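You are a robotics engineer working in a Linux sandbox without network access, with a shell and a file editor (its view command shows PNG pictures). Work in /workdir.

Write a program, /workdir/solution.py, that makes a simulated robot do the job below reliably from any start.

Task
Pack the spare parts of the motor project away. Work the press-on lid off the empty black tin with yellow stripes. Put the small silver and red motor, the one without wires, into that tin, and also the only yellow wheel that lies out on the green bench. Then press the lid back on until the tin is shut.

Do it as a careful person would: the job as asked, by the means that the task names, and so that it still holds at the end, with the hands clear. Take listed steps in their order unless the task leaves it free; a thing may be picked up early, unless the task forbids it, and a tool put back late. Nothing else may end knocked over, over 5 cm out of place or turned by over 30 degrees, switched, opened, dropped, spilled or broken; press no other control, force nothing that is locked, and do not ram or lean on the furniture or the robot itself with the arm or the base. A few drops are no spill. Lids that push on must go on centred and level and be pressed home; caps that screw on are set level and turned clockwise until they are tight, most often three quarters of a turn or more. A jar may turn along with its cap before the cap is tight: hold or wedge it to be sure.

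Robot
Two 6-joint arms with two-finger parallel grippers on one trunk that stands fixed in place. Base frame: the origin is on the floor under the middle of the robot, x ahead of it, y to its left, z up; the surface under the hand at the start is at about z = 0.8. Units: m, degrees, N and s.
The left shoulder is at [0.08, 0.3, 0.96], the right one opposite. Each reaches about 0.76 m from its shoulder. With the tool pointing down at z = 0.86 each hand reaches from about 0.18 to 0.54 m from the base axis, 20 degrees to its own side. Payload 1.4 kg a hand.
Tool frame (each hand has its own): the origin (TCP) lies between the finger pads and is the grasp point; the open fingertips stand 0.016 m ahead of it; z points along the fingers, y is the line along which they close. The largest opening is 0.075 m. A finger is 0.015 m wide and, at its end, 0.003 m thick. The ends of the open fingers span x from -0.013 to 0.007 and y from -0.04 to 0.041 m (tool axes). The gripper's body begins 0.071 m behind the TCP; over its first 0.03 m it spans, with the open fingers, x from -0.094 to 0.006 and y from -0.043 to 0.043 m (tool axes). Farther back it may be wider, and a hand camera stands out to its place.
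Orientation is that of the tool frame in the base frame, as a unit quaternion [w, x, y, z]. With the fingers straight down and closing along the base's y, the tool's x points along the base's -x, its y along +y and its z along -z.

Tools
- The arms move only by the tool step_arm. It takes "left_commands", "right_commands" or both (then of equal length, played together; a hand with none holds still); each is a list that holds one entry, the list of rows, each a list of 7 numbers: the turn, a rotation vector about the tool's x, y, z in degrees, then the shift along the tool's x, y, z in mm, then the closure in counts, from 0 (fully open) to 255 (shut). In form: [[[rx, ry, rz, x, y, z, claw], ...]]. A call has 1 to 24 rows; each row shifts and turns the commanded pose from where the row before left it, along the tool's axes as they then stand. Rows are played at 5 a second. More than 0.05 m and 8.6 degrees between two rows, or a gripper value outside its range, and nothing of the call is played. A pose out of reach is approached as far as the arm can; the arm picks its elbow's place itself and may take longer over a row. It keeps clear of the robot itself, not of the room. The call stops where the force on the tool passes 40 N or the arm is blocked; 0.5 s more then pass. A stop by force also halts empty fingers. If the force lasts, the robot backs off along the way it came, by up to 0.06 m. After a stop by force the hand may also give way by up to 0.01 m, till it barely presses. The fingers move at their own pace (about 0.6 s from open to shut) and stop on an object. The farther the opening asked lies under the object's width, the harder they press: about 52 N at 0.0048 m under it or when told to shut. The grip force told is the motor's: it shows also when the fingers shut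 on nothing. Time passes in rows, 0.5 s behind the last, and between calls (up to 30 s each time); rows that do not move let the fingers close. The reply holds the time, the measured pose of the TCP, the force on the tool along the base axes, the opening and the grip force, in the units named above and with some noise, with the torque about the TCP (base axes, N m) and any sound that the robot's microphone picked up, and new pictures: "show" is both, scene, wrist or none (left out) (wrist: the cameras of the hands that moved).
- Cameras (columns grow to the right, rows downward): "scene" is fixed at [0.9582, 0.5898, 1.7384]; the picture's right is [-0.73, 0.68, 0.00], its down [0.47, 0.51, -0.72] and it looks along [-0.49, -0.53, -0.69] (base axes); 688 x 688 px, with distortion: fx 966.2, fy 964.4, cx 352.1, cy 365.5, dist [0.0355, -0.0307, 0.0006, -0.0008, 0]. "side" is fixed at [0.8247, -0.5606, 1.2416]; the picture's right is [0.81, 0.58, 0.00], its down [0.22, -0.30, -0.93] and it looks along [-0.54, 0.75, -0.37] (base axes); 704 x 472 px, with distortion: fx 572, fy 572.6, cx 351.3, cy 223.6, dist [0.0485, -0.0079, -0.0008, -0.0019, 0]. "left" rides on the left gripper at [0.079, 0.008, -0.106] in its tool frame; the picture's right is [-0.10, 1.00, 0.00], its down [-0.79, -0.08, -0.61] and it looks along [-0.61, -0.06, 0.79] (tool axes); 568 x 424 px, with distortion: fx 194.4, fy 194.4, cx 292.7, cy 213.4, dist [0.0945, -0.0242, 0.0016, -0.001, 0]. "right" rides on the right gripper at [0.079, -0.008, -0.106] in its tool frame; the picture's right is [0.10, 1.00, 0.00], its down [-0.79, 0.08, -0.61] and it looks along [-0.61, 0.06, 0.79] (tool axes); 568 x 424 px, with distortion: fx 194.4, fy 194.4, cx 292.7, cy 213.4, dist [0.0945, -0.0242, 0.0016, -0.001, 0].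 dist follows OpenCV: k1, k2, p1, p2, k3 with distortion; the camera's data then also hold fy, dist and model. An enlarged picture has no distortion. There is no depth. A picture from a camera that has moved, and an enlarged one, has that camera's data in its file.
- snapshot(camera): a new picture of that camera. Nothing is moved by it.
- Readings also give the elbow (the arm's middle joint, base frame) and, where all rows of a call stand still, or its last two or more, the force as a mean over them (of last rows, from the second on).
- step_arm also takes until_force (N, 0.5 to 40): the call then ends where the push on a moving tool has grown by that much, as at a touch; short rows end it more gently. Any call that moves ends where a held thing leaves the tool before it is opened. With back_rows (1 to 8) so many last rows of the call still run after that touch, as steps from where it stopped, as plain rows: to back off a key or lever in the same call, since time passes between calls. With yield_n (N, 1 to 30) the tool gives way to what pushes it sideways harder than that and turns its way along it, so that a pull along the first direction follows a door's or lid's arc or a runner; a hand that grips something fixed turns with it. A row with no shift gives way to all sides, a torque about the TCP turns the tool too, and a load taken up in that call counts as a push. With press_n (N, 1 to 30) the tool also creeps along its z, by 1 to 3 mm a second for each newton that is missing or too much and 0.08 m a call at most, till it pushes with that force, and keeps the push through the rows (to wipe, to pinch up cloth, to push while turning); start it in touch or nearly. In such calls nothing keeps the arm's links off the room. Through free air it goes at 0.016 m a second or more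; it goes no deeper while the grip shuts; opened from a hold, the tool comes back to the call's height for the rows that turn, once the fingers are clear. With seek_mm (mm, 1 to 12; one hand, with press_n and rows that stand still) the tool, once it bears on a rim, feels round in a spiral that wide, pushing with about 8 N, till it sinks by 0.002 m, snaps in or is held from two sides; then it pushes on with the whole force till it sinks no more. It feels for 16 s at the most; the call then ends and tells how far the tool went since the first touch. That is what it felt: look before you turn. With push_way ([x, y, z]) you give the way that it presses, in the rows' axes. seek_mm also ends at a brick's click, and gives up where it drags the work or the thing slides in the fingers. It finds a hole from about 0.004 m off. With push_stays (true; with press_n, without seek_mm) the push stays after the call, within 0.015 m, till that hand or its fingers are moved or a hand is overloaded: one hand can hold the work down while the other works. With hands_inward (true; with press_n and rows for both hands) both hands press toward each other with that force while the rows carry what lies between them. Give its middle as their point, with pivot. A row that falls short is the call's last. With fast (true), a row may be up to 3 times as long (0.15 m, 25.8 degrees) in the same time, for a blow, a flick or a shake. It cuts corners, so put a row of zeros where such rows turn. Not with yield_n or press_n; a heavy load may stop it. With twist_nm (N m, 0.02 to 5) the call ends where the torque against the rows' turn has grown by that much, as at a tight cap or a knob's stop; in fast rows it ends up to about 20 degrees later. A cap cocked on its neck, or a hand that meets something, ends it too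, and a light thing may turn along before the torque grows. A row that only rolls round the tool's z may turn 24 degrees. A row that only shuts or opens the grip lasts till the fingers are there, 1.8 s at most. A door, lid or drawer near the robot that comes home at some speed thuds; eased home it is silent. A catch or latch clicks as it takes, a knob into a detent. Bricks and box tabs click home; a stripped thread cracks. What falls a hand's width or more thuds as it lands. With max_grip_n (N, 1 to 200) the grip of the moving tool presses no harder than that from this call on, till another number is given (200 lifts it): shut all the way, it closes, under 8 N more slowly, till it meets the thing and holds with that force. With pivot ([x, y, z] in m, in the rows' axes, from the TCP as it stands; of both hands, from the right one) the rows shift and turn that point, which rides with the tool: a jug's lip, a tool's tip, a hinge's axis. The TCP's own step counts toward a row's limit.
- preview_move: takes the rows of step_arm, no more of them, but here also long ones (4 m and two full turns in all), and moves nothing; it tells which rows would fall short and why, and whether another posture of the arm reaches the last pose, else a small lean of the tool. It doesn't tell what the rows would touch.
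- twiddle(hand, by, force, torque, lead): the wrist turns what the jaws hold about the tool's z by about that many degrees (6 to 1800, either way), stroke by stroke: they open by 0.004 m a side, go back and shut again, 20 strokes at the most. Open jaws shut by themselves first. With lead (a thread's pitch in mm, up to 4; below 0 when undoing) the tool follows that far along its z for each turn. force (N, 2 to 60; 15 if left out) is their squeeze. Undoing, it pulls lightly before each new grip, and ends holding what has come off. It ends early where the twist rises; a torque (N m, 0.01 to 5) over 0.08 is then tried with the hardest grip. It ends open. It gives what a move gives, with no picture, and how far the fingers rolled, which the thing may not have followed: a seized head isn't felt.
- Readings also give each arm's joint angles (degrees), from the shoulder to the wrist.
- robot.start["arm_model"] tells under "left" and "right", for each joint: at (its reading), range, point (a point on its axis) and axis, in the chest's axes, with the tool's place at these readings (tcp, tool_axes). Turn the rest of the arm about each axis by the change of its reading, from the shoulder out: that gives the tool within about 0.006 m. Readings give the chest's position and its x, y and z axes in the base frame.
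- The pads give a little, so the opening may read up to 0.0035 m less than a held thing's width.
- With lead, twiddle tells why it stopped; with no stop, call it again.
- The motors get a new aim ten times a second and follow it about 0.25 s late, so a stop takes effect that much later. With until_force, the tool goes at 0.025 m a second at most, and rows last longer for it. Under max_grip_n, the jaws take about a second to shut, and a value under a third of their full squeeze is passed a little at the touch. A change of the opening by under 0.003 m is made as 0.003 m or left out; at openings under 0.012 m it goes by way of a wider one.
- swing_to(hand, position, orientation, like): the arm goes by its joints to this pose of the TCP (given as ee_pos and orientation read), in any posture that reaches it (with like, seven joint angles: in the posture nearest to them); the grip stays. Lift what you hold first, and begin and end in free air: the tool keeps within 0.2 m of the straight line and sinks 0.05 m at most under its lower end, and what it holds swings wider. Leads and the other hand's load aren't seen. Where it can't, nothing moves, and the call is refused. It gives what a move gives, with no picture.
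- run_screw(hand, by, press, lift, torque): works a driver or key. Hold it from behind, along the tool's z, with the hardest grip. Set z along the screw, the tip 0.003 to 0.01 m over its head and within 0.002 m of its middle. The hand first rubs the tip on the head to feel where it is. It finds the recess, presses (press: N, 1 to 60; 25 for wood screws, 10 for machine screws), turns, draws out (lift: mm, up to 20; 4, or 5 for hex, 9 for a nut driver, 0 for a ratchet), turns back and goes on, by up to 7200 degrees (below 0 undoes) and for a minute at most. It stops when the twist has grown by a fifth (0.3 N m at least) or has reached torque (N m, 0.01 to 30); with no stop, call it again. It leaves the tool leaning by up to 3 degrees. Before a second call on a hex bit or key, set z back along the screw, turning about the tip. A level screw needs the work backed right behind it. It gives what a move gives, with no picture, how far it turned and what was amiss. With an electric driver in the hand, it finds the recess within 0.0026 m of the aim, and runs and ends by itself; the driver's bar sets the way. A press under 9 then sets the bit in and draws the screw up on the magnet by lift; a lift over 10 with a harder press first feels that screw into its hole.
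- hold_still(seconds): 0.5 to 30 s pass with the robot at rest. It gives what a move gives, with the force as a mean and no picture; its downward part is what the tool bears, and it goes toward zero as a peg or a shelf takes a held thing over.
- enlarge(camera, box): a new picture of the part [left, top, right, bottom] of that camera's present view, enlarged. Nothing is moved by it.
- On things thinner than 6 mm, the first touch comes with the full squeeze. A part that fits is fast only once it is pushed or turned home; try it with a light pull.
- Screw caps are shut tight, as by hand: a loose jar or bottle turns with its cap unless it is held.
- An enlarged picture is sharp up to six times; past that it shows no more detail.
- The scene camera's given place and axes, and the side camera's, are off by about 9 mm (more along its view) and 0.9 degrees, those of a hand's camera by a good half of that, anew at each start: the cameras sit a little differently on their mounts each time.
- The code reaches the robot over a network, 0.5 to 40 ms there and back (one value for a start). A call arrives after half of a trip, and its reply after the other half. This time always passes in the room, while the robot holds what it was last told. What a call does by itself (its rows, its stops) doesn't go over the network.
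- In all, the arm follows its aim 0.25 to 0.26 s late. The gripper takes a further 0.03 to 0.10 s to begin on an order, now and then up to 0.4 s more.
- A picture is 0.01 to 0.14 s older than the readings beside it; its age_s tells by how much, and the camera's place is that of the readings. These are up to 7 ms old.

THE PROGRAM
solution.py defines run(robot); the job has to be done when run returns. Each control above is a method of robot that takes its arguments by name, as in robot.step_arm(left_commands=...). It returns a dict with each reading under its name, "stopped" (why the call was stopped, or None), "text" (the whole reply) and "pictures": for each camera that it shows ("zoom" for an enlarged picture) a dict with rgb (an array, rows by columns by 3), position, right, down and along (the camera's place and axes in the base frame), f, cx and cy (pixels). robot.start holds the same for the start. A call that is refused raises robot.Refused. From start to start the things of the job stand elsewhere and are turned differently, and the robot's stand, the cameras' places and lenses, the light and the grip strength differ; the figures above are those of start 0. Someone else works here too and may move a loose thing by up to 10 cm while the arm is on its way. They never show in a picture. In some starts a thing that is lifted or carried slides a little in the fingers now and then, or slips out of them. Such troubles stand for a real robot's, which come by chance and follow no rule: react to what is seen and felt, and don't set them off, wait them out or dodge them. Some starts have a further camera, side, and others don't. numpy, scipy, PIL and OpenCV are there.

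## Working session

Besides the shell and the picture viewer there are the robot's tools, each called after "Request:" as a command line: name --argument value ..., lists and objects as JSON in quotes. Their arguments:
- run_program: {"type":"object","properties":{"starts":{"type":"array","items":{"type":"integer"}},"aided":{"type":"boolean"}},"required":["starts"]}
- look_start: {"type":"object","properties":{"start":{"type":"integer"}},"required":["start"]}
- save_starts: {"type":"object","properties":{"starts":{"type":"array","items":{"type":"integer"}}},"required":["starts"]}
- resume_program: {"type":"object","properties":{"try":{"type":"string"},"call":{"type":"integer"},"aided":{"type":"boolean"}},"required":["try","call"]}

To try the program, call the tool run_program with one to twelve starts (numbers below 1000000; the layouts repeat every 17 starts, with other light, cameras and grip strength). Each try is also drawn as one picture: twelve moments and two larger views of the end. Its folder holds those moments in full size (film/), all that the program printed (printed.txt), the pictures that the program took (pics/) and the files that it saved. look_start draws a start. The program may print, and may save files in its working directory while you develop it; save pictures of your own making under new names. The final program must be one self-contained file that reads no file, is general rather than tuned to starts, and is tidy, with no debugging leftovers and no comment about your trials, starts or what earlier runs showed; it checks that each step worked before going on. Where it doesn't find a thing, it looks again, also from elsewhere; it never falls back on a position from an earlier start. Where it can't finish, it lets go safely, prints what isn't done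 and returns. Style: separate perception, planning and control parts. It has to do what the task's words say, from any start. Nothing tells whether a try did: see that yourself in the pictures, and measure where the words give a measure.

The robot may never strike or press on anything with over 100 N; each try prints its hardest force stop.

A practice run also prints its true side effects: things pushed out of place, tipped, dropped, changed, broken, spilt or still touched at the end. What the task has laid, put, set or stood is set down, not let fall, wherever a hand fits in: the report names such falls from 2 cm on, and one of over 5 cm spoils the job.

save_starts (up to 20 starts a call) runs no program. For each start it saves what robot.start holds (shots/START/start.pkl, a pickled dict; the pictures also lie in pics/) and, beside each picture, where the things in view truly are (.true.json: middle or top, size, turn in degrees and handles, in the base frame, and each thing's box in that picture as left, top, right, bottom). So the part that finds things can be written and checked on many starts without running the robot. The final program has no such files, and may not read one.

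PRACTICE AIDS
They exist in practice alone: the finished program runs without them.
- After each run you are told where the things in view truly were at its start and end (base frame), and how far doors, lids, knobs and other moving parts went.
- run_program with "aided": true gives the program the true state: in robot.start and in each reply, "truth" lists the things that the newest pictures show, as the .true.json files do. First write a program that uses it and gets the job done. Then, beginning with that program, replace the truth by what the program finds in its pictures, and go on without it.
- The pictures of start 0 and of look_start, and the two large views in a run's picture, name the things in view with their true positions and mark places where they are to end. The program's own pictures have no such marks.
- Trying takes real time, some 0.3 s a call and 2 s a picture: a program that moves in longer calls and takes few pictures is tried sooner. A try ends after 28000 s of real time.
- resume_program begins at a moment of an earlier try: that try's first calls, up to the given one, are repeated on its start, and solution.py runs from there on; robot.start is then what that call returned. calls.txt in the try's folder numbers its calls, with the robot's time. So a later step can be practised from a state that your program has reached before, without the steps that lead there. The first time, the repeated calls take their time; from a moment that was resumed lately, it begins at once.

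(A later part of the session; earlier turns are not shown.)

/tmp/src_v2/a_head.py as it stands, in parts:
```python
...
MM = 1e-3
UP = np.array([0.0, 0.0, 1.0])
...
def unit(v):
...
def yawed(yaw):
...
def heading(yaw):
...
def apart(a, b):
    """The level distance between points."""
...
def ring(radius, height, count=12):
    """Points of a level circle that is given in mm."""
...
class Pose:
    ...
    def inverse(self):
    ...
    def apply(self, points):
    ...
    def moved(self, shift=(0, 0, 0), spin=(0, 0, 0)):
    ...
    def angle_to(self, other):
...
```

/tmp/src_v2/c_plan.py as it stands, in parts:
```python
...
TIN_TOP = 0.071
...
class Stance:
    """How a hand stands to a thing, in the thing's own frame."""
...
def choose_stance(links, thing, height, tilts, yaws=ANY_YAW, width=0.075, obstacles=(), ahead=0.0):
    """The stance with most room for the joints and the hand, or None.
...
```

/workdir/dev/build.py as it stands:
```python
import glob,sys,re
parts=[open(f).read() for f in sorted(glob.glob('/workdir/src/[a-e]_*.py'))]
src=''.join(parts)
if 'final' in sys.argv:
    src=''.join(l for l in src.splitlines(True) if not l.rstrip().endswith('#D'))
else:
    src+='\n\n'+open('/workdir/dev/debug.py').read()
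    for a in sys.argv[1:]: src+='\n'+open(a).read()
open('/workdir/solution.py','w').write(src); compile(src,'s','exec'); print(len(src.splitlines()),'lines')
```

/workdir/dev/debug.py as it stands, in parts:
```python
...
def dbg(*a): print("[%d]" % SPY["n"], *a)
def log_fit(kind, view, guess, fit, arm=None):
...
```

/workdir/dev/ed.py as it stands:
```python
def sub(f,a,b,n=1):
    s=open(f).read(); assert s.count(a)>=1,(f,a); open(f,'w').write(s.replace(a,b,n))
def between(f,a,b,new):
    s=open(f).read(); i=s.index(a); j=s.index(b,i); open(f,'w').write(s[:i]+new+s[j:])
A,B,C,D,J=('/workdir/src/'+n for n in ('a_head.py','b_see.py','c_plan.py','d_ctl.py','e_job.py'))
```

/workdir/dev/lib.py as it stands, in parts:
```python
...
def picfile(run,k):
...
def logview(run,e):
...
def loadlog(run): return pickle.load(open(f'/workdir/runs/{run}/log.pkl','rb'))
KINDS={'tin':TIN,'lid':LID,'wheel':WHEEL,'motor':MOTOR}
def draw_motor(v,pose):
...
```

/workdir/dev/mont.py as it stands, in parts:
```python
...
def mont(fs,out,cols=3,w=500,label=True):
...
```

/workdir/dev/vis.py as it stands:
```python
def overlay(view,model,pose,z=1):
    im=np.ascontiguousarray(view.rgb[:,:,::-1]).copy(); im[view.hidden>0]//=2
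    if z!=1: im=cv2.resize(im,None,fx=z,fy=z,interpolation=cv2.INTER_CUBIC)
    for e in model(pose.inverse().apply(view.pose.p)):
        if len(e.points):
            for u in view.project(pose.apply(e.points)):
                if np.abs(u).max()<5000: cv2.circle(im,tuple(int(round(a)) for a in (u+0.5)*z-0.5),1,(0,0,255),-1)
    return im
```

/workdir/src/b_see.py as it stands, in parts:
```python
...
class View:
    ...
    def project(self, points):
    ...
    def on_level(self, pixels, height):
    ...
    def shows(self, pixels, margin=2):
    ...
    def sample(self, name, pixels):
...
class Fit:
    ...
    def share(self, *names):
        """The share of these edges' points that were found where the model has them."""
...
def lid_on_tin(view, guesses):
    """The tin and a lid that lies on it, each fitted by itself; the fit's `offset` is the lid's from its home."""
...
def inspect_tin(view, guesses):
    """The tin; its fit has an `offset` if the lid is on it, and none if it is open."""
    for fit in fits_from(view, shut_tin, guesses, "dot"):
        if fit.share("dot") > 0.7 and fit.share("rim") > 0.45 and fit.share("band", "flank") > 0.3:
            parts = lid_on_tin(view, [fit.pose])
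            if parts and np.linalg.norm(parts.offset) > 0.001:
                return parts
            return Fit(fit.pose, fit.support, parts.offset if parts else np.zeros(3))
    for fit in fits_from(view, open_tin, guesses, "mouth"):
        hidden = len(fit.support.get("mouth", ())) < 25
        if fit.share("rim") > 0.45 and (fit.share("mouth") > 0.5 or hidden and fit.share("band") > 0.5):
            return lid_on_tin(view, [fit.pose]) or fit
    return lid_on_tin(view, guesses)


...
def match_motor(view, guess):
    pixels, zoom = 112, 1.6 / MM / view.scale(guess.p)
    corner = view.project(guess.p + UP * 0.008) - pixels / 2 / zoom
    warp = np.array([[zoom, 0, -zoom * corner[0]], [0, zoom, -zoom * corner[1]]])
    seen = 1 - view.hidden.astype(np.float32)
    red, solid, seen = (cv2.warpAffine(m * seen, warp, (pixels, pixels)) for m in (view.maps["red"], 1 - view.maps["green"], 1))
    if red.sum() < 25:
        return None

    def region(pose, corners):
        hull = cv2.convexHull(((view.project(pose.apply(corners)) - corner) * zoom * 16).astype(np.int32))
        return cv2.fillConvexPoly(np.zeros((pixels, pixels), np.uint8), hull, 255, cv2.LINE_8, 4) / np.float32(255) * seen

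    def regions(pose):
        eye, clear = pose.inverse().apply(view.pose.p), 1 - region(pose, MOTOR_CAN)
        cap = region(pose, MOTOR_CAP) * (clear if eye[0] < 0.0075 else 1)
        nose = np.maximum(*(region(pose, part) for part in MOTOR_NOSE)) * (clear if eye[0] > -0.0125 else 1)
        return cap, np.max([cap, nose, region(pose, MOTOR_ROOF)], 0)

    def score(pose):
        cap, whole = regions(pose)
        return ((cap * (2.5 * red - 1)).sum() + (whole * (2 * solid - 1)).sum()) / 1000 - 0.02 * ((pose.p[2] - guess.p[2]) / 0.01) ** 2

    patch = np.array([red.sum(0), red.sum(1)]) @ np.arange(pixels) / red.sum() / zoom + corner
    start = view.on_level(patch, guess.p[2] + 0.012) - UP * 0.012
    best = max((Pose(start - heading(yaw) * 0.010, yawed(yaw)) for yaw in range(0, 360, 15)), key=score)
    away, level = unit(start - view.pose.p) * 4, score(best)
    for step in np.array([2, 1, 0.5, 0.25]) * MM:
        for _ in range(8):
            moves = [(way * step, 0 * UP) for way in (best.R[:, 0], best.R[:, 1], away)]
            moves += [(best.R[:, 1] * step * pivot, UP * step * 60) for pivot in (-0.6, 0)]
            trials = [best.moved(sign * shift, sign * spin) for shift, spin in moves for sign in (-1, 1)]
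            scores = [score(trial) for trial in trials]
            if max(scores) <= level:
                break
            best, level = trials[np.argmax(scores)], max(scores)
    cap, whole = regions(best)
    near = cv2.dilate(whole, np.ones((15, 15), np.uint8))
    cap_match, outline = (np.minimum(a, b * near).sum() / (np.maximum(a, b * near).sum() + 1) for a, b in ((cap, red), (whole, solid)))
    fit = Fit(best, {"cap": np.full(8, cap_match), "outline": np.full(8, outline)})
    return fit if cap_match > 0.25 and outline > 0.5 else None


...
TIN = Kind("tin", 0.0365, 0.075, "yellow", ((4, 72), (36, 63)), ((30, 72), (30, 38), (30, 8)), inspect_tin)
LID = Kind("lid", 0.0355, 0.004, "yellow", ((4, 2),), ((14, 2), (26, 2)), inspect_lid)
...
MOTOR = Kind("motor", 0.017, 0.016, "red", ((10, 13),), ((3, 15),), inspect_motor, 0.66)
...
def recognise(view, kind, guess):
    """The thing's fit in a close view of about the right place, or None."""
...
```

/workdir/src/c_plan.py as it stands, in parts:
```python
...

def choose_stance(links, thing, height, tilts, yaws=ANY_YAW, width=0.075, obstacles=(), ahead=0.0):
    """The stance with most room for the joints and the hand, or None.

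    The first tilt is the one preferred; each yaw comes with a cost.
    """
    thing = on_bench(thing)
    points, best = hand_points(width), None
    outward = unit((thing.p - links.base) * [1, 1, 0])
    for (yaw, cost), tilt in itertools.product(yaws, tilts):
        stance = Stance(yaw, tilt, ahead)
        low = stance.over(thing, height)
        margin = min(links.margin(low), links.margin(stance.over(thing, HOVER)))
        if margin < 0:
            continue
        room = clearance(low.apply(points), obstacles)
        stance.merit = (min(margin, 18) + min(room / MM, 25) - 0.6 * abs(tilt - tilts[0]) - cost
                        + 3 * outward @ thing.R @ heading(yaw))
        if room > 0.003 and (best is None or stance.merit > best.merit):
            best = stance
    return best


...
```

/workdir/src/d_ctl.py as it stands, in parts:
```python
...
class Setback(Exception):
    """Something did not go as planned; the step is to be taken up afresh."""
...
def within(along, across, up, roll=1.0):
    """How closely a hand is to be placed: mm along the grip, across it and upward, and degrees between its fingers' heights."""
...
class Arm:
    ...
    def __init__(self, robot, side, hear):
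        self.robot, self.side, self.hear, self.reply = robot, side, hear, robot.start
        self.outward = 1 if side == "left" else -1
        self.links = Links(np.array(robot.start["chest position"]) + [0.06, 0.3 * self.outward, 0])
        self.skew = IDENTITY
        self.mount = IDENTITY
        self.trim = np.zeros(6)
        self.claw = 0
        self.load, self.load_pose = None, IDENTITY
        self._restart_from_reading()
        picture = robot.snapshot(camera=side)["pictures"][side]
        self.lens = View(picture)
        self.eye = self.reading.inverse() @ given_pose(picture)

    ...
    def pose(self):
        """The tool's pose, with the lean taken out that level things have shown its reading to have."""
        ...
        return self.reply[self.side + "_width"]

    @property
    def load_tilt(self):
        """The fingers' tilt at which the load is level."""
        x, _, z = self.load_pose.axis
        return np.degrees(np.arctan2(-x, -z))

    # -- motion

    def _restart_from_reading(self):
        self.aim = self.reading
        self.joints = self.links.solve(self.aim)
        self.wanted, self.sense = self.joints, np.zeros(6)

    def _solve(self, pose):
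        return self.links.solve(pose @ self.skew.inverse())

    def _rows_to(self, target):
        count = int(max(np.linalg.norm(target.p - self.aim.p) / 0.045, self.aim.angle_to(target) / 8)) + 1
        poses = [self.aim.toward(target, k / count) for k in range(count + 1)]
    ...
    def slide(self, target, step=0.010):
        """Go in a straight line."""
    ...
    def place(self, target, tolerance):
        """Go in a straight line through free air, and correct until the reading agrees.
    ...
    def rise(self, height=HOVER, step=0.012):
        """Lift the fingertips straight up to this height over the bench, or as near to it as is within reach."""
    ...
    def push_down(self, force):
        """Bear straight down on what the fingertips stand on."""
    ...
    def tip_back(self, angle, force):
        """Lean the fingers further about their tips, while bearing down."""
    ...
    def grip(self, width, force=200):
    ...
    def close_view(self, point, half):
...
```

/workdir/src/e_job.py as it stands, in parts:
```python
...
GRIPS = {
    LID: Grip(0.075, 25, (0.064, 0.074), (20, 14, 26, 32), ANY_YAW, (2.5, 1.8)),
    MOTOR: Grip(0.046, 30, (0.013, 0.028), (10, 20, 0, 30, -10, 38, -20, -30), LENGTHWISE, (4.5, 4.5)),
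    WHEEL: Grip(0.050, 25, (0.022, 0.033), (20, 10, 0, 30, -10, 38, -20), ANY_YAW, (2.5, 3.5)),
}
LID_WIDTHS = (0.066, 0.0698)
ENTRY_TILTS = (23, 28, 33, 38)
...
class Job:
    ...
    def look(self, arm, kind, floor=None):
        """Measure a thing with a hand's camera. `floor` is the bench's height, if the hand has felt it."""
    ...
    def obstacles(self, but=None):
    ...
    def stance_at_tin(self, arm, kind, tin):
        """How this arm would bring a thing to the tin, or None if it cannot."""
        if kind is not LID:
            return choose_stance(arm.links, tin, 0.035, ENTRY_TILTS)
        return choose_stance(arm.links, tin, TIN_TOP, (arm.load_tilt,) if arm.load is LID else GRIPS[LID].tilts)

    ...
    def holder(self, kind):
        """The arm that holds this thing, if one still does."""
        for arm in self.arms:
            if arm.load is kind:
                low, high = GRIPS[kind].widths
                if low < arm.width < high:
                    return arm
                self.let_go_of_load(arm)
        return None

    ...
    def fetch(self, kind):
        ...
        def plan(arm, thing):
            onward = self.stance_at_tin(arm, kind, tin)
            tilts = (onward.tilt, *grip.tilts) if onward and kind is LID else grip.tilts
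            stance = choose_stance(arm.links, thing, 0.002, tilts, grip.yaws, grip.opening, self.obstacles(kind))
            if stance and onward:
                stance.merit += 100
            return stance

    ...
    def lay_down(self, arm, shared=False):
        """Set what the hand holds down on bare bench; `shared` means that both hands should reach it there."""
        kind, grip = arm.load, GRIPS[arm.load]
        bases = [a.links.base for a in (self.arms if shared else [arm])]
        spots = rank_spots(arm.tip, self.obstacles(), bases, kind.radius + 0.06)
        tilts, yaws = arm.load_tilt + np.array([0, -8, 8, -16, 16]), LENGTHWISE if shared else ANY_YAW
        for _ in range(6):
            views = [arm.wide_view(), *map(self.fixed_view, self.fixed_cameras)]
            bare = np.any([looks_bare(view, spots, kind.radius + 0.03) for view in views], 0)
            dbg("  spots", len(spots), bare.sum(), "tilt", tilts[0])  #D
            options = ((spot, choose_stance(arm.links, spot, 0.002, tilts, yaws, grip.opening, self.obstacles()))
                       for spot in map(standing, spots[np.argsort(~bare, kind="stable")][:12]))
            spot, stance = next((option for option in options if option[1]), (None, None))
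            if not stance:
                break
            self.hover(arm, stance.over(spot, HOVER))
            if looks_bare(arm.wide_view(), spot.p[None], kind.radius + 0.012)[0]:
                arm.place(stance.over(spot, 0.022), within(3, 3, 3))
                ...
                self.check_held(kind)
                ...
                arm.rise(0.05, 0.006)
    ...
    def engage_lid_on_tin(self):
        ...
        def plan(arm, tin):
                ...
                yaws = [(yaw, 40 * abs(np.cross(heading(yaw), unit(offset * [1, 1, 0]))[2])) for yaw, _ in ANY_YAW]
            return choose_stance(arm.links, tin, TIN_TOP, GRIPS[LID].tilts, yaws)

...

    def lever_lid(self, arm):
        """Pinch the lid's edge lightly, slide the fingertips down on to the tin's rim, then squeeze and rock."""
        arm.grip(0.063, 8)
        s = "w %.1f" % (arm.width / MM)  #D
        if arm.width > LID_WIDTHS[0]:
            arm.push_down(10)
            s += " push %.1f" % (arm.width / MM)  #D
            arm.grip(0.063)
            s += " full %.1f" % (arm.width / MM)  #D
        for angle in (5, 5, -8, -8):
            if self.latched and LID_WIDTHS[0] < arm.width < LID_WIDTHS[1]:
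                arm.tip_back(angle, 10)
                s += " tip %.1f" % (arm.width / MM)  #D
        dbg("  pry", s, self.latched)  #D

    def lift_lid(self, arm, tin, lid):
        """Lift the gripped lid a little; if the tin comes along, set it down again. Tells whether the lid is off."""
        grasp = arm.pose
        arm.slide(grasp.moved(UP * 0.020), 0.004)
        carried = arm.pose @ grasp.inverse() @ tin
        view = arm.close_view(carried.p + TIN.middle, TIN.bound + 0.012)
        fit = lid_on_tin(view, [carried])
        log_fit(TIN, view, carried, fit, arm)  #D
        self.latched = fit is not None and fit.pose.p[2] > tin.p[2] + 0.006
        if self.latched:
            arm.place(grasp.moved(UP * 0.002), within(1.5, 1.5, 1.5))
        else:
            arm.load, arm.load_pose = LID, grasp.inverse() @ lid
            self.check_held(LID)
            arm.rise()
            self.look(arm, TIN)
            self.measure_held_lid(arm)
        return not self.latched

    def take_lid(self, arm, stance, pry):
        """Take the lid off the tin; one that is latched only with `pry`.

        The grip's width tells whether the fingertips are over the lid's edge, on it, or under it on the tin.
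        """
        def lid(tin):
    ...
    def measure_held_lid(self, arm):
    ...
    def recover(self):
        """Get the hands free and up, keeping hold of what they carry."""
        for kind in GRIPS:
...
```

View /tmp/a.png

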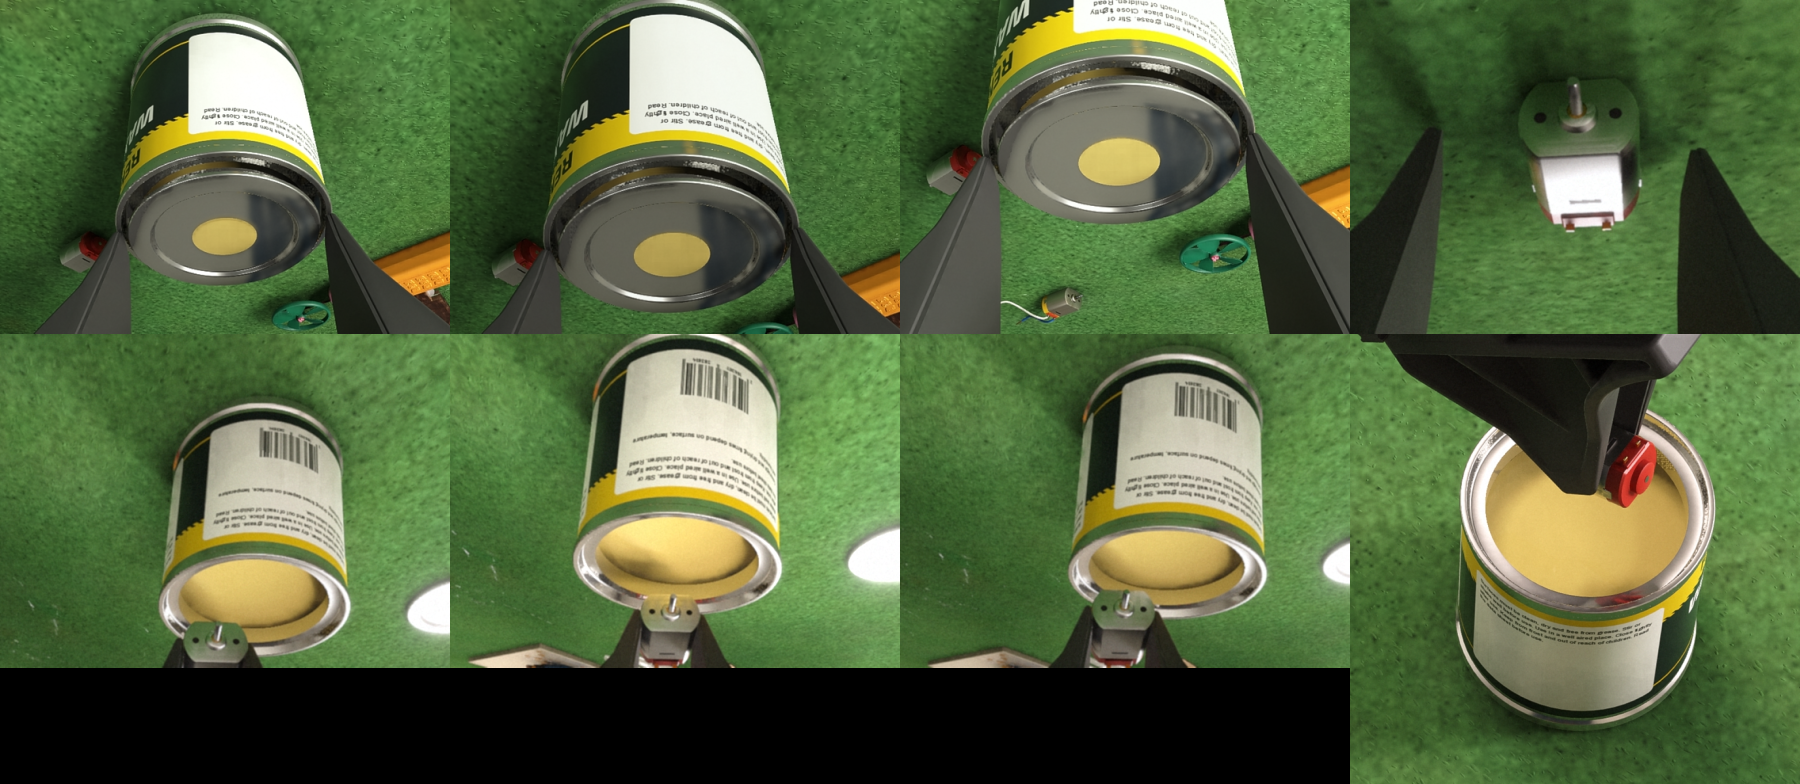

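```bash
cd /workdir; PYTHONPATH=dev python3 - <<'E'
from ed import *
sub(B,'''        hidden = len(fit.support.get("mouth", ())) < 25
        if fit.share("rim") > 0.45 and (fit.share("mouth") > 0.5 or hidden and fit.share("band") > 0.5):
            return lid_on_tin(view, [fit.pose]) or fit
''','''        inside = view.project(fit.pose.apply(ring(19, 67, 24)))
        golden = view.sample("yellow", inside)[view.shows(inside)]
        if fit.share("rim") > 0.45 and max(fit.share("mouth"), fit.share("band")) > 0.5 and (len(golden) < 8 or golden.mean() > 0.65):
            return lid_on_tin(view, [fit.pose]) or fit
''')
sub(B,'''    if red.sum() < 25:
        return None

    def region''','''
    def region''')
sub(B,'''    patch = np.array([red.sum(0), red.sum(1)]) @ np.arange(pixels) / red.sum() / zoom + corner
    start = view.on_level(patch, guess.p[2] + 0.012) - UP * 0.012
    best = max((Pose(start - heading(yaw) * 0.010, yawed(yaw)) for yaw in range(0, 360, 15)), key=score)
    away, level = unit(start - view.pose.p) * 4, score(best)
''','''    starts = [guess]
    for patch, along in ((red, 0.010), (solid, 0.0)):
        if patch.sum() > 25:
            pixel = np.array([patch.sum(0), patch.sum(1)]) @ np.arange(pixels) / patch.sum() / zoom + corner
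            foot = view.on_level(pixel, guess.p[2] + 0.012) - UP * 0.012
            starts += [Pose(foot - heading(yaw) * along, yawed(yaw)) for yaw in range(0, 360, 15)]
    best = max(starts, key=score)
    away, level = unit(best.p - view.pose.p) * 4, score(best)
''')
sub(B,'return fit if cap_match > 0.25 and outline > 0.5 else None','return fit if outline > (0.5 if cap_match > 0.3 else 0.65) else None')

sub(C,'width=0.075, obstacles=(), ahead=0.0):','width=0.075, obstacles=(), shunned=()):')
sub(C,'''    The first tilt is the one preferred; each yaw comes with a cost.
''','''    The first tilt is the one preferred; each yaw comes with a cost, and so do poses near the `shunned` ones.
''')
sub(C,'Stance(yaw, tilt, ahead)\n        low','Stance(yaw, tilt)\n        low')
sub(C,'''        stance.merit = (min''','''        cost += 12 * sum(low.angle_to(pose) < 15 and apart(low.p, pose.p) < 0.06 for pose in shunned)
        stance.merit = (min''')
sub(C,'for (yaw, cost), tilt in itertools.product(yaws, tilts):','for (yaw, cost), tilt in itertools.product(yaws, tilts):')

sub(D,'''        self.claw = 0
''','''        self.claw = 0
        self.shunned = []
''')
sub(D,'''    # -- motion
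''','''    # -- motion

    def stance(self, thing, height, tilts, **options):
        return choose_stance(self.links, thing, height, tilts, shunned=self.shunned, **options)
''')
s=open(J).read()
s=s.replace('choose_stance(arm.links, tin, 0.035, ENTRY_TILTS)','arm.stance(tin, 0.035, ENTRY_TILTS)')
s=s.replace('choose_stance(arm.links, tin, TIN_TOP, (arm.load_tilt,)','arm.stance(tin, TIN_TOP, (arm.load_tilt,)')
s=s.replace('choose_stance(arm.links, thing, 0.002, tilts, grip.yaws, grip.opening, self.obstacles(kind))','arm.stance(thing, 0.002, tilts, yaws=grip.yaws, width=grip.opening, obstacles=self.obstacles(kind))')
s=s.replace('choose_stance(arm.links, spot, 0.002, tilts, yaws, grip.opening, self.obstacles())','arm.stance(spot, 0.002, tilts, yaws=yaws, width=grip.opening, obstacles=self.obstacles())')
s=s.replace('choose_stance(arm.links, tin, TIN_TOP, GRIPS[LID].tilts, yaws)','arm.stance(tin, TIN_TOP, GRIPS[LID].tilts, yaws=yaws)')
assert 'choose_stance' not in s
open(J,'w').write(s)
sub(J,'''        """Get the hands free and up, keeping hold of what they carry."""''','''        """Get the hands free and up, keeping hold of what they carry; they are to come from another side next time."""''')
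sub(J,'''        for arm in self.arms:
            if arm.load is None and arm.width > 0.06:''','''        for arm in self.arms:
            arm.shunned.append(arm.pose)
            if arm.load is None and arm.width > 0.06:''')
between(J,'    def lever_lid','    def take_lid','''    def lever_lid(self, arm):
        """Pinch the lid's edge lightly, slide the fingertips down on to the tin's rim, then squeeze and rock."""
        arm.grip(0.063, 8)
        s = "w %.1f" % (arm.width / MM)  #D
        if self.latched and arm.width > LID_WIDTHS[0]:
            arm.push_down(10)
            s += " push %.1f" % (arm.width / MM)  #D
        arm.grip(0.063, 200 if self.latched else GRIPS[LID].force)
        s += " full %.1f" % (arm.width / MM)  #D
        for angle in (5, 5, -8, -8):
            if self.latched and LID_WIDTHS[0] < arm.width < LID_WIDTHS[1]:
                arm.tip_back(angle, 10)
                s += " tip %.1f" % (arm.width / MM)  #D
        dbg("  pry", s, self.latched)  #D

    def lift_lid(self, arm, tin, lid):
        """Lift the gripped lid; if it snaps back or the tin is seen to come along, lower it again. Tells whether it is off."""
        grasp, self.latched = arm.pose, False
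        for lift in (0.008, 0.016, 0.028):
            if not self.latched:
                arm.slide(grasp.moved(UP * lift), 0.004)
        if arm.width < LID_WIDTHS[0]:
            raise Setback("the lid is not in the hand")
        if not self.latched:
            carried = arm.pose @ grasp.inverse() @ tin
            view = arm.close_view(carried.p + TIN.middle, TIN.bound + 0.012)
            log_fit(TIN, view, carried, lid_on_tin(view, [carried]), arm)  #D
            self.latched = lid_on_tin(view, [carried]) is not None
        if not self.latched:
            arm.load, arm.load_pose = LID, grasp.inverse() @ lid
            arm.rise()
            self.measure_held_lid(arm)
            self.latched = self.look(arm, TIN).p[2] > tin.p[2] + 0.012
        if self.latched:
            arm.load, self.known[TIN] = None, tin
            arm.place(grasp.moved(UP * 0.003), within(2, 2, 2))
        return not self.latched

''')
E
cd dev; cat > t_all.py <<'E'
from lib import *
from multiprocessing import Pool
def one(a):
    run,e=a
    v=logview(run,e); k=KINDS[e['kind']]
    f=recognise(v,k,Pose(*e['guess']))
    return run,e,f
if __name__=='__main__':
    jobs=[(r.split('/')[-1],e) for pat in sys.argv[2:] for r in sorted(glob.glob('/workdir/runs/'+pat)) for e in loadlog(r.split('/')[-1]) if e['kind']==sys.argv[1]]
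    print(len(jobs))
    with Pool(2) as p: R=p.map(one,jobs)
    for run,e,f in R:
        o=e['fit']
        if (o is None)!=(f is None) or f is None or np.linalg.norm(o[0]-f.pose.p)>0.002 or (set(e['share'])!=set(f.support)):
            print(run,e['pic'],e['side'],e['load'],'old',o and (o[0]*1000).round(),'new',f and (f.pose.p*1000).round(),f and {k:round(float(f.share(k)),2) for k in f.support})
E
python3 t_all.py tin '036_start1[0156]'; python3 t_all.py motor '036*'
```

```text
127
036_start10 18 left None old None new None None
036_start10 32 right motor old None new [442. 138. 817.] {'rim': 0.92, 'band': 0.94, 'foot': 0.91, 'flank': 0.64, 'mouth': 0.35}
036_start10 34 None None old None new [442. 138. 817.] {'rim': 0.84, 'band': 0.97, 'foot': 0.89, 'flank': 0.64, 'mouth': 0.37}
036_start10 35 None None old None new None None
036_start10 36 None None old None new None None
036_start10 39 right motor old None new [444. 135. 818.] {'rim': 0.89, 'band': 0.94, 'foot': 0.95, 'flank': 1.0, 'mouth': 0.46}
036_start10 41 None None old None new [445. 135. 818.] {'rim': 0.79, 'band': 0.94, 'foot': 0.95, 'flank': 1.0, 'mouth': 0.43}
036_start10 42 None None old None new [446. 136. 817.] {'rim': 0.79, 'band': 1.0, 'foot': 0.0, 'flank': 1.0, 'mouth': 0.29}
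036_start10 43 None None old None new None None
036_start10 46 right motor old None new [445. 135. 818.] {'rim': 0.9, 'band': 0.91, 'foot': 0.93, 'flank': 1.0, 'mouth': 0.46}
036_start10 49 right motor old None new [442. 137. 818.] {'rim': 0.92, 'band': 0.94, 'foot': 0.94, 'flank': 0.86, 'mouth': 0.43}
036_start10 51 None None old None new [442. 137. 817.] {'rim': 0.82, 'band': 0.94, 'foot': 1.0, 'flank': 0.74, 'mouth': 0.36}
036_start10 52 None None old None new None None
036_start10 53 None None old None new None None
036_start10 56 right motor old None new [445. 135. 818.] {'rim': 0.91, 'band': 0.91, 'foot': 0.95, 'flank': 1.0, 'mouth': 0.37}
036_start10 59 right motor old None new [442. 137. 817.] {'rim': 0.92, 'band': 0.94, 'foot': 0.94, 'flank': 0.76, 'mouth': 0.32}
036_start10 61 None None old None new [442. 137. 817.] {'rim': 0.83, 'band': 0.94, 'foot': 0.92, 'flank': 0.72, 'mouth': 0.31}
036_start10 62 None None old None new None None
036_start10 63 None None old None new None None
036_start10 67 right motor old None new [442. 137. 817.] {'rim': 0.92, 'band': 0.94, 'foot': 0.94, 'flank': 0.86, 'mouth': 0.36}
036_start10 69 None None old None new [442. 137. 817.] {'rim': 0.82, 'band': 0.94, 'foot': 0.92, 'flank': 0.88, 'mouth': 0.34}
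036_start10 70 None None old None new None None
036_start10 71 None None old None new None None
036_start10 74 right motor old None new [445. 135. 818.] {'rim': 0.89, 'band': 0.91, 'foot': 0.93, 'flank': 1.0, 'mouth': 0.48}
036_start10 77 right motor old None new [442. 138. 818.] {'rim': 0.9, 'band': 0.94, 'foot': 0.97, 'flank': 0.78, 'mouth': 0.34}
036_start10 79 None None old None new [442. 138. 817.] {'rim': 0.82, 'band': 0.94, 'foot': 0.92, 'flank': 0.8, 'mouth': 0.38}
036_start10 80 None None old None new None None
036_start10 81 None None old None new None None
036_start10 84 right motor old None new [445. 135. 818.] {'rim': 0.92, 'band': 0.94, 'foot': 0.95, 'flank': 1.0, 'mouth': 0.48}
036_start10 87 right motor old None new [442. 137. 817.] {'rim': 0.93, 'band': 0.94, 'foot': 0.97, 'flank': 0.84, 'mouth': 0.37}
036_start10 89 None None old None new [442. 137. 817.] {'rim': 0.82, 'band': 0.94, 'foot': 0.88, 'flank': 0.8, 'mouth': 0.36}
036_start10 90 None None old None new None None
036_start10 91 None None old None new None None
036_start11 6 None None old None new None None
036_start11 7 None None old None new None None
036_start11 8 None None old None new None None
036_start11 26 right None old None new None None
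036_start11 51 None None old None new None None
036_start11 52 None None old None new None None
036_start11 53 None None old None new None None
036_start15 18 left None old None new None None
036_start16 18 left None old None new None None
50
036_start10 8 None None old [ 506. -108.  799.] new [ 504. -108.  795.] {'cap': 0.81, 'outline': 0.87}
036_start10 26 right None old [522. -84. 797.] new [522. -87. 800.] {'cap': 0.83, 'outline': 0.84}
036_start10 27 right None old [517. -90. 803.] new [517. -87. 801.] {'cap': 0.75, 'outline': 0.81}
036_start10 29 right None old [514. -95. 806.] new [514. -91. 804.] {'cap': 0.28, 'outline': 0.75}
036_start11 13 None None old [715.  45. 805.] new None None
036_start11 14 None None old None new [ 544. -473.  800.] {'cap': 0.17, 'outline': 0.68}
036_start11 16 None None old [452. -95. 796.] new [454. -96. 798.] {'cap': 0.77, 'outline': 0.76}
036_start11 35 right None old [465. -99. 797.] new [465. -97. 796.] {'cap': 0.76, 'outline': 0.79}
036_start11 36 right None old [ 465. -100.  798.] new [ 465. -103.  799.] {'cap': 0.66, 'outline': 0.74}
036_start11 37 right None old [465. -96. 798.] new [ 466. -108.  802.] {'cap': 0.53, 'outline': 0.58}
036_start11 41 None None old None new None None
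036_start11 42 None None old None new None None
036_start12 8 None None old [420. -46. 794.] new [421. -47. 796.] {'cap': 0.76, 'outline': 0.87}
036_start12 23 right None old [417. -52. 793.] new [417. -50. 791.] {'cap': 0.78, 'outline': 0.89}
036_start12 25 right None old [418. -45. 791.] new [418. -47. 793.] {'cap': 0.6, 'outline': 0.85}
036_start12 27 right None old [420. -48. 794.] new [421. -54. 799.] {'cap': 0.53, 'outline': 0.79}
036_start12 40 None None old None new None None
036_start12 41 None None old None new None None
036_start12 42 None None old None new None None
036_start15 8 None None old [ 430. -103.  794.] new [ 431. -104.  797.] {'cap': 0.71, 'outline': 0.84}
036_start15 26 right None old [412. -99. 787.] new [ 413. -101.  789.] {'cap': 0.79, 'outline': 0.88}
036_start15 27 right None old None new None None
036_start15 29 None None old [ 473. -108.  797.] new [ 474. -107.  794.] {'cap': 0.78, 'outline': 0.81}
036_start15 34 right None old [ 484. -106.  791.] new [ 485. -106.  789.] {'cap': 0.72, 'outline': 0.79}
036_start15 36 right None old [ 481. -104.  794.] new [ 484. -104.  793.] {'cap': 0.62, 'outline': 0.81}
036_start15 40 None None old [582.  10. 813.] new [583.  11. 811.] {'cap': 0.62, 'outline': 0.52}
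036_start15 41 None None old None new None None
036_start15 42 None None old None new None None
036_start15 44 None None old None new None None
036_start15 45 None None old [631.  99. 807.] new None None
036_start15 46 None None old None new None None
036_start15 49 None None old [560.   7. 814.] new [554.   6. 818.] {'cap': 0.5, 'outline': 0.62}
036_start16 8 None None old [474. -97. 797.] new [473. -97. 795.] {'cap': 0.74, 'outline': 0.88}
036_start16 28 right None old [469. -92. 797.] new [469. -93. 799.] {'cap': 0.67, 'outline': 0.84}
036_start16 29 right None old [469. -94. 799.] new [469. -92. 798.] {'cap': 0.52, 'outline': 0.81}
036_start16 30 right None old [469. -92. 798.] new [470. -96. 800.] {'cap': 0.49, 'outline': 0.82}
```

```bash
cd /workdir/dev; python3 - <<'E'
from lib import *
ims=[]
run='036_start11'
for e in loadlog(run):
    if e['pic'] in (36,37,38,16):
        v=logview(run,e); f=recognise(v,MOTOR,Pose(*e['guess'])); ims.append(draw_motor(v,f.pose)); print(e['pic'],e['guess'][0],f.pose.p)
for k in (5,6,7,8,10): ims.append(cv2.imread(picfile(run,k)))
mont(ims,'/tmp/a.png',5,380)
E
head -16 ../runs/036_start11/printed.txt; grep -h "pry\|heard\|Setback\|at bench\|in tin" ../runs/036_start1[1256]/printed.txt | cut -c1-110
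```

```text
16 [ 0.455 -0.096  0.8  ] [ 0.454 -0.096  0.798]
36 [ 0.465 -0.099  0.797] [ 0.465 -0.103  0.799]
37 [ 0.465 -0.1    0.798] [ 0.466 -0.108  0.802]
[3] calibrate left [-0.9  1.6  9.6] [ 0.05 -0.04  0.2 ]
[4] calibrate right [-1.   5.2  4.2] [-0.04  0.    0.1 ]
[10]     see tin #6 None None None
[11]     see tin #7 None None None
[12]     see tin #8 None None None
[14]     see tin #10 [445.2 -28.8 819. ] lean 0.4 rim 100 band 100 foot 100 flank 100 dot 100
[16]     see motor #12 [ 705.6 -505.4  803.3] lean 0.0 cap 38 outline 65
[17]     see motor #13 [714.6  44.9 805.1] lean 0.0 cap 27 outline 63
[18]     see motor #14 None None None
[20]     see motor #16 [451.9 -94.9 796. ] lean 0.0 cap 80 outline 75
[22]     see wheel #18 [410.6 158.5 807.3] lean 0.6 dish 100 tyre 100 tread 100
[22] DONE getting ready
[22] engage tin right 40 20 46 [445.16 -28.8  800.  ]
[24]     see tin #19 [432.9 -17.8 803.8] lean 1.1 rim 98 band 100 foot 48 flank 75 dot 100
[27]     see tin #20 [432.5 -20.2 803.1] lean 0.6 rim 94 band 100 foot 95 flank 74 dot 100
[27]   line_up tin h 97.7 err [-1.2  2.1 -2.5] [-0.2  0.5  0.1]
[39]   pry h 70.4 latched True offset [ 1.02  0.83 -1.22]
[46]   pry w 69.2 push 69.2 full 68.4 tip 68.4 tip 68.4 tip 68.4 tip 68.4 True
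[59]   pry h 70.3 latched True offset [ 0.75  0.85 -1.12]
[62]     heard pop
[62]   pry w 69.2 push 69.2 full 68.8 False
[106]   at bench motor [-4.   0.4]
[116]   in tin 23 36 [-0.01 -1.15  0.93] 0.019
Setback: the wheel has moved
[164]   at bench wheel [-0.2 -1.5]
[177]   in tin 28 27 [-0.09  0.43 -0.4 ] 0.0289
[214]   at bench lid [1.  1.6]
[253]     heard snap
[24]   pry h 70.4 latched True offset [-0.57  0.18  0.4 ]
[27]     heard pop
[27]   pry w 70.2 push 70.2 full 68.7 False
[67]   at bench motor [-7.8  0.7]
[76]   at bench motor [-3.1 -0.5]
Setback: the tin is not where it was
[104]   in tin 38 26 [ 1.15 -0.22  0.05] 0.0189
[134]   at bench wheel [-0.5 -2.1]
[143]   in tin 23 28 [-0.06 -0.18  0.32] 0.0294
[181]   at bench lid [1.6 0.7]
[221]     heard snap
[49]   pry h 70.4 latched True offset [ 0.12 -0.16 -0.23]
[56]   pry w 69.2 push 69.2 full 68.5 tip 68.5 tip 68.4 tip 68.4 tip 68.5 True
[62]   pry h 70.3 latched True offset [ 0.12 -0.14 -0.21]
[66]     heard pop
[66]   pry w 69.0 push 69.0 full 68.6 tip 68.6 False
Setback: the motor has moved
[121]   at bench motor [-10.1  -0.8]
[130]   at bench motor [-3.  1.]
[140]   in tin 33 30 [ 0.01 -0.59 -0.48] 0.019
[172]   at bench wheel [-0.8  0.6]
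[181]   in tin 23 28 [ 0.77  1.25 -0.64] 0.0294
[216]   at bench lid [-0.9 -0.7]
[267]     heard snap
[24]   pry h 70.4 latched True offset [ 0.12 -0.08 -0.14]
[27]   pry w 70.4 push 70.6 full 70.2 True
[48]   pry h 71.0 latched True offset [-0.21  0.06  0.16]
[51]     heard pop
[51]   pry w 69.0 push 69.4 full 68.6 False
[96]   at bench motor [-7.1  0.5]
[109]   at bench motor [-4.  -0.6]
[119]   in tin 38 26 [-0.18 -0.96 -0.39] 0.0188
[143]   at bench wheel [-2.5 -1. ]
[154]   at bench wheel [1.2 0.2]
[163]   in tin 23 28 [-1.2   0.19 -0.99] 0.0288
[199]   at bench lid [1.9 0.3]
[241]     heard snapTraceback (most recent call last):
  File "<stdin>", line 6, in <module>
AttributeError: 'NoneType' object has no attribute 'pose'
```

View /tmp/a.png

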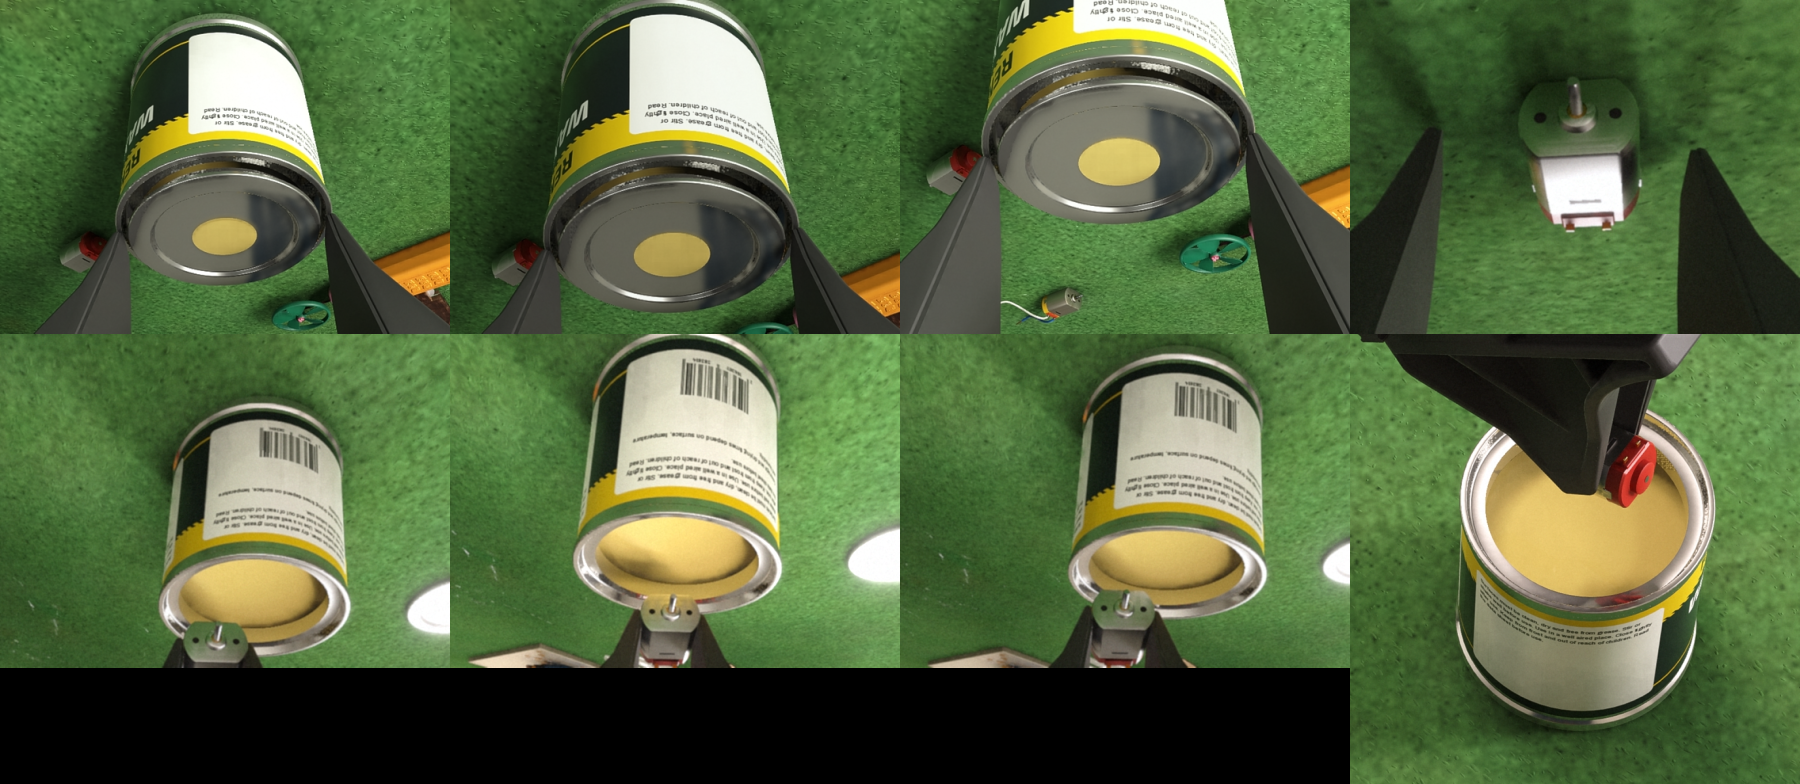

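```bash
cd /workdir/dev; python3 - <<'E'
from lib import *
ims=[]
run='036_start11'
for e in loadlog(run):
    if e['pic'] in (35,36,37,16):
        v=logview(run,e); f=recognise(v,MOTOR,Pose(*e['guess'])); ims.append(draw_motor(v,f.pose)); print(e['pic'],e['guess'][0],f.pose.p)
for k in (5,6,7,8,10,11): ims.append(cv2.imread(picfile(run,k)))
mont(ims,'/tmp/a.png',5,380)
E
```

```text
16 [ 0.455 -0.096  0.8  ] [ 0.454 -0.096  0.798]
35 [ 0.465 -0.096  0.793] [ 0.465 -0.097  0.796]
36 [ 0.465 -0.099  0.797] [ 0.465 -0.103  0.799]
37 [ 0.465 -0.1    0.798] [ 0.466 -0.108  0.802]
```

View /tmp/a.png

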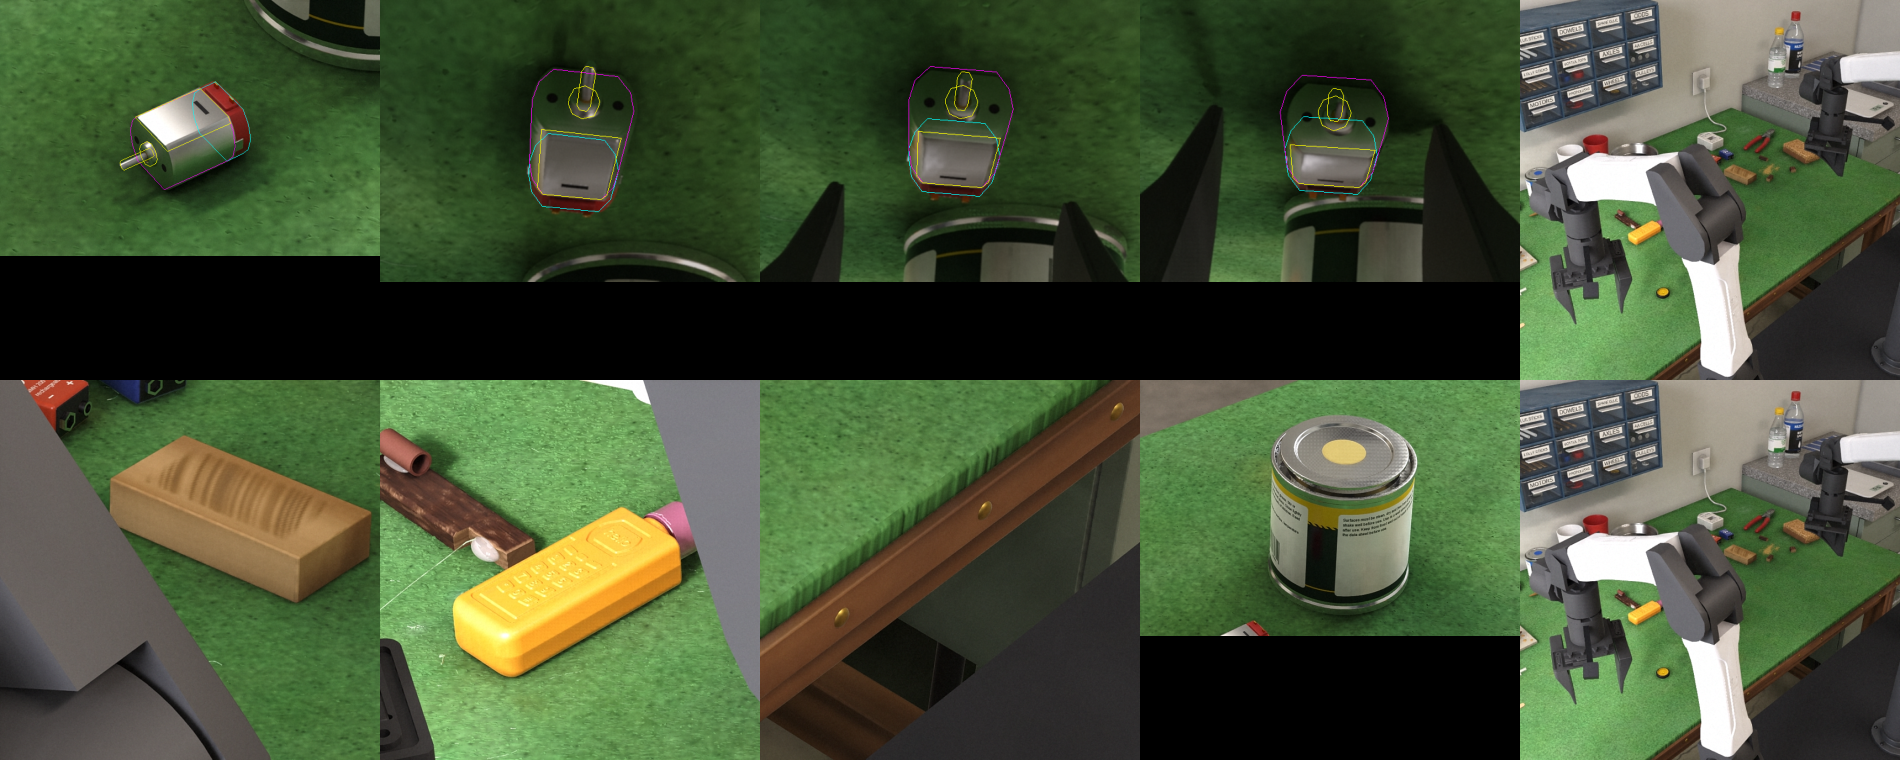

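```bash
cd /workdir; PYTHONPATH=dev python3 - <<'E'
from ed import *
sub(B,'''    red, solid, seen = (cv2.warpAffine(m * seen, warp, (pixels, pixels)) for m in (view.maps["red"], 1 - view.maps["green"], 1))
''','''    solid = (1 - view.maps["green"]) * np.clip(4 * view.maps["light"] - 0.3, 0.3, 1)
    red, solid, seen = (cv2.warpAffine(m * seen, warp, (pixels, pixels)) for m in (view.maps["red"], solid, 1))
''')
E
cd dev; python3 t_all.py motor '036_start11' | grep right; cd ..; python3 dev/build.py
```

```text
036_start11 35 right None old [465. -99. 797.] new [465. -96. 795.] {'cap': 0.75, 'outline': 0.78}
036_start11 36 right None old [ 465. -100.  798.] new [ 465. -103.  799.] {'cap': 0.66, 'outline': 0.73}
036_start11 37 right None old [465. -96. 798.] new [ 466. -108.  802.] {'cap': 0.53, 'outline': 0.58}
1579 lines
```

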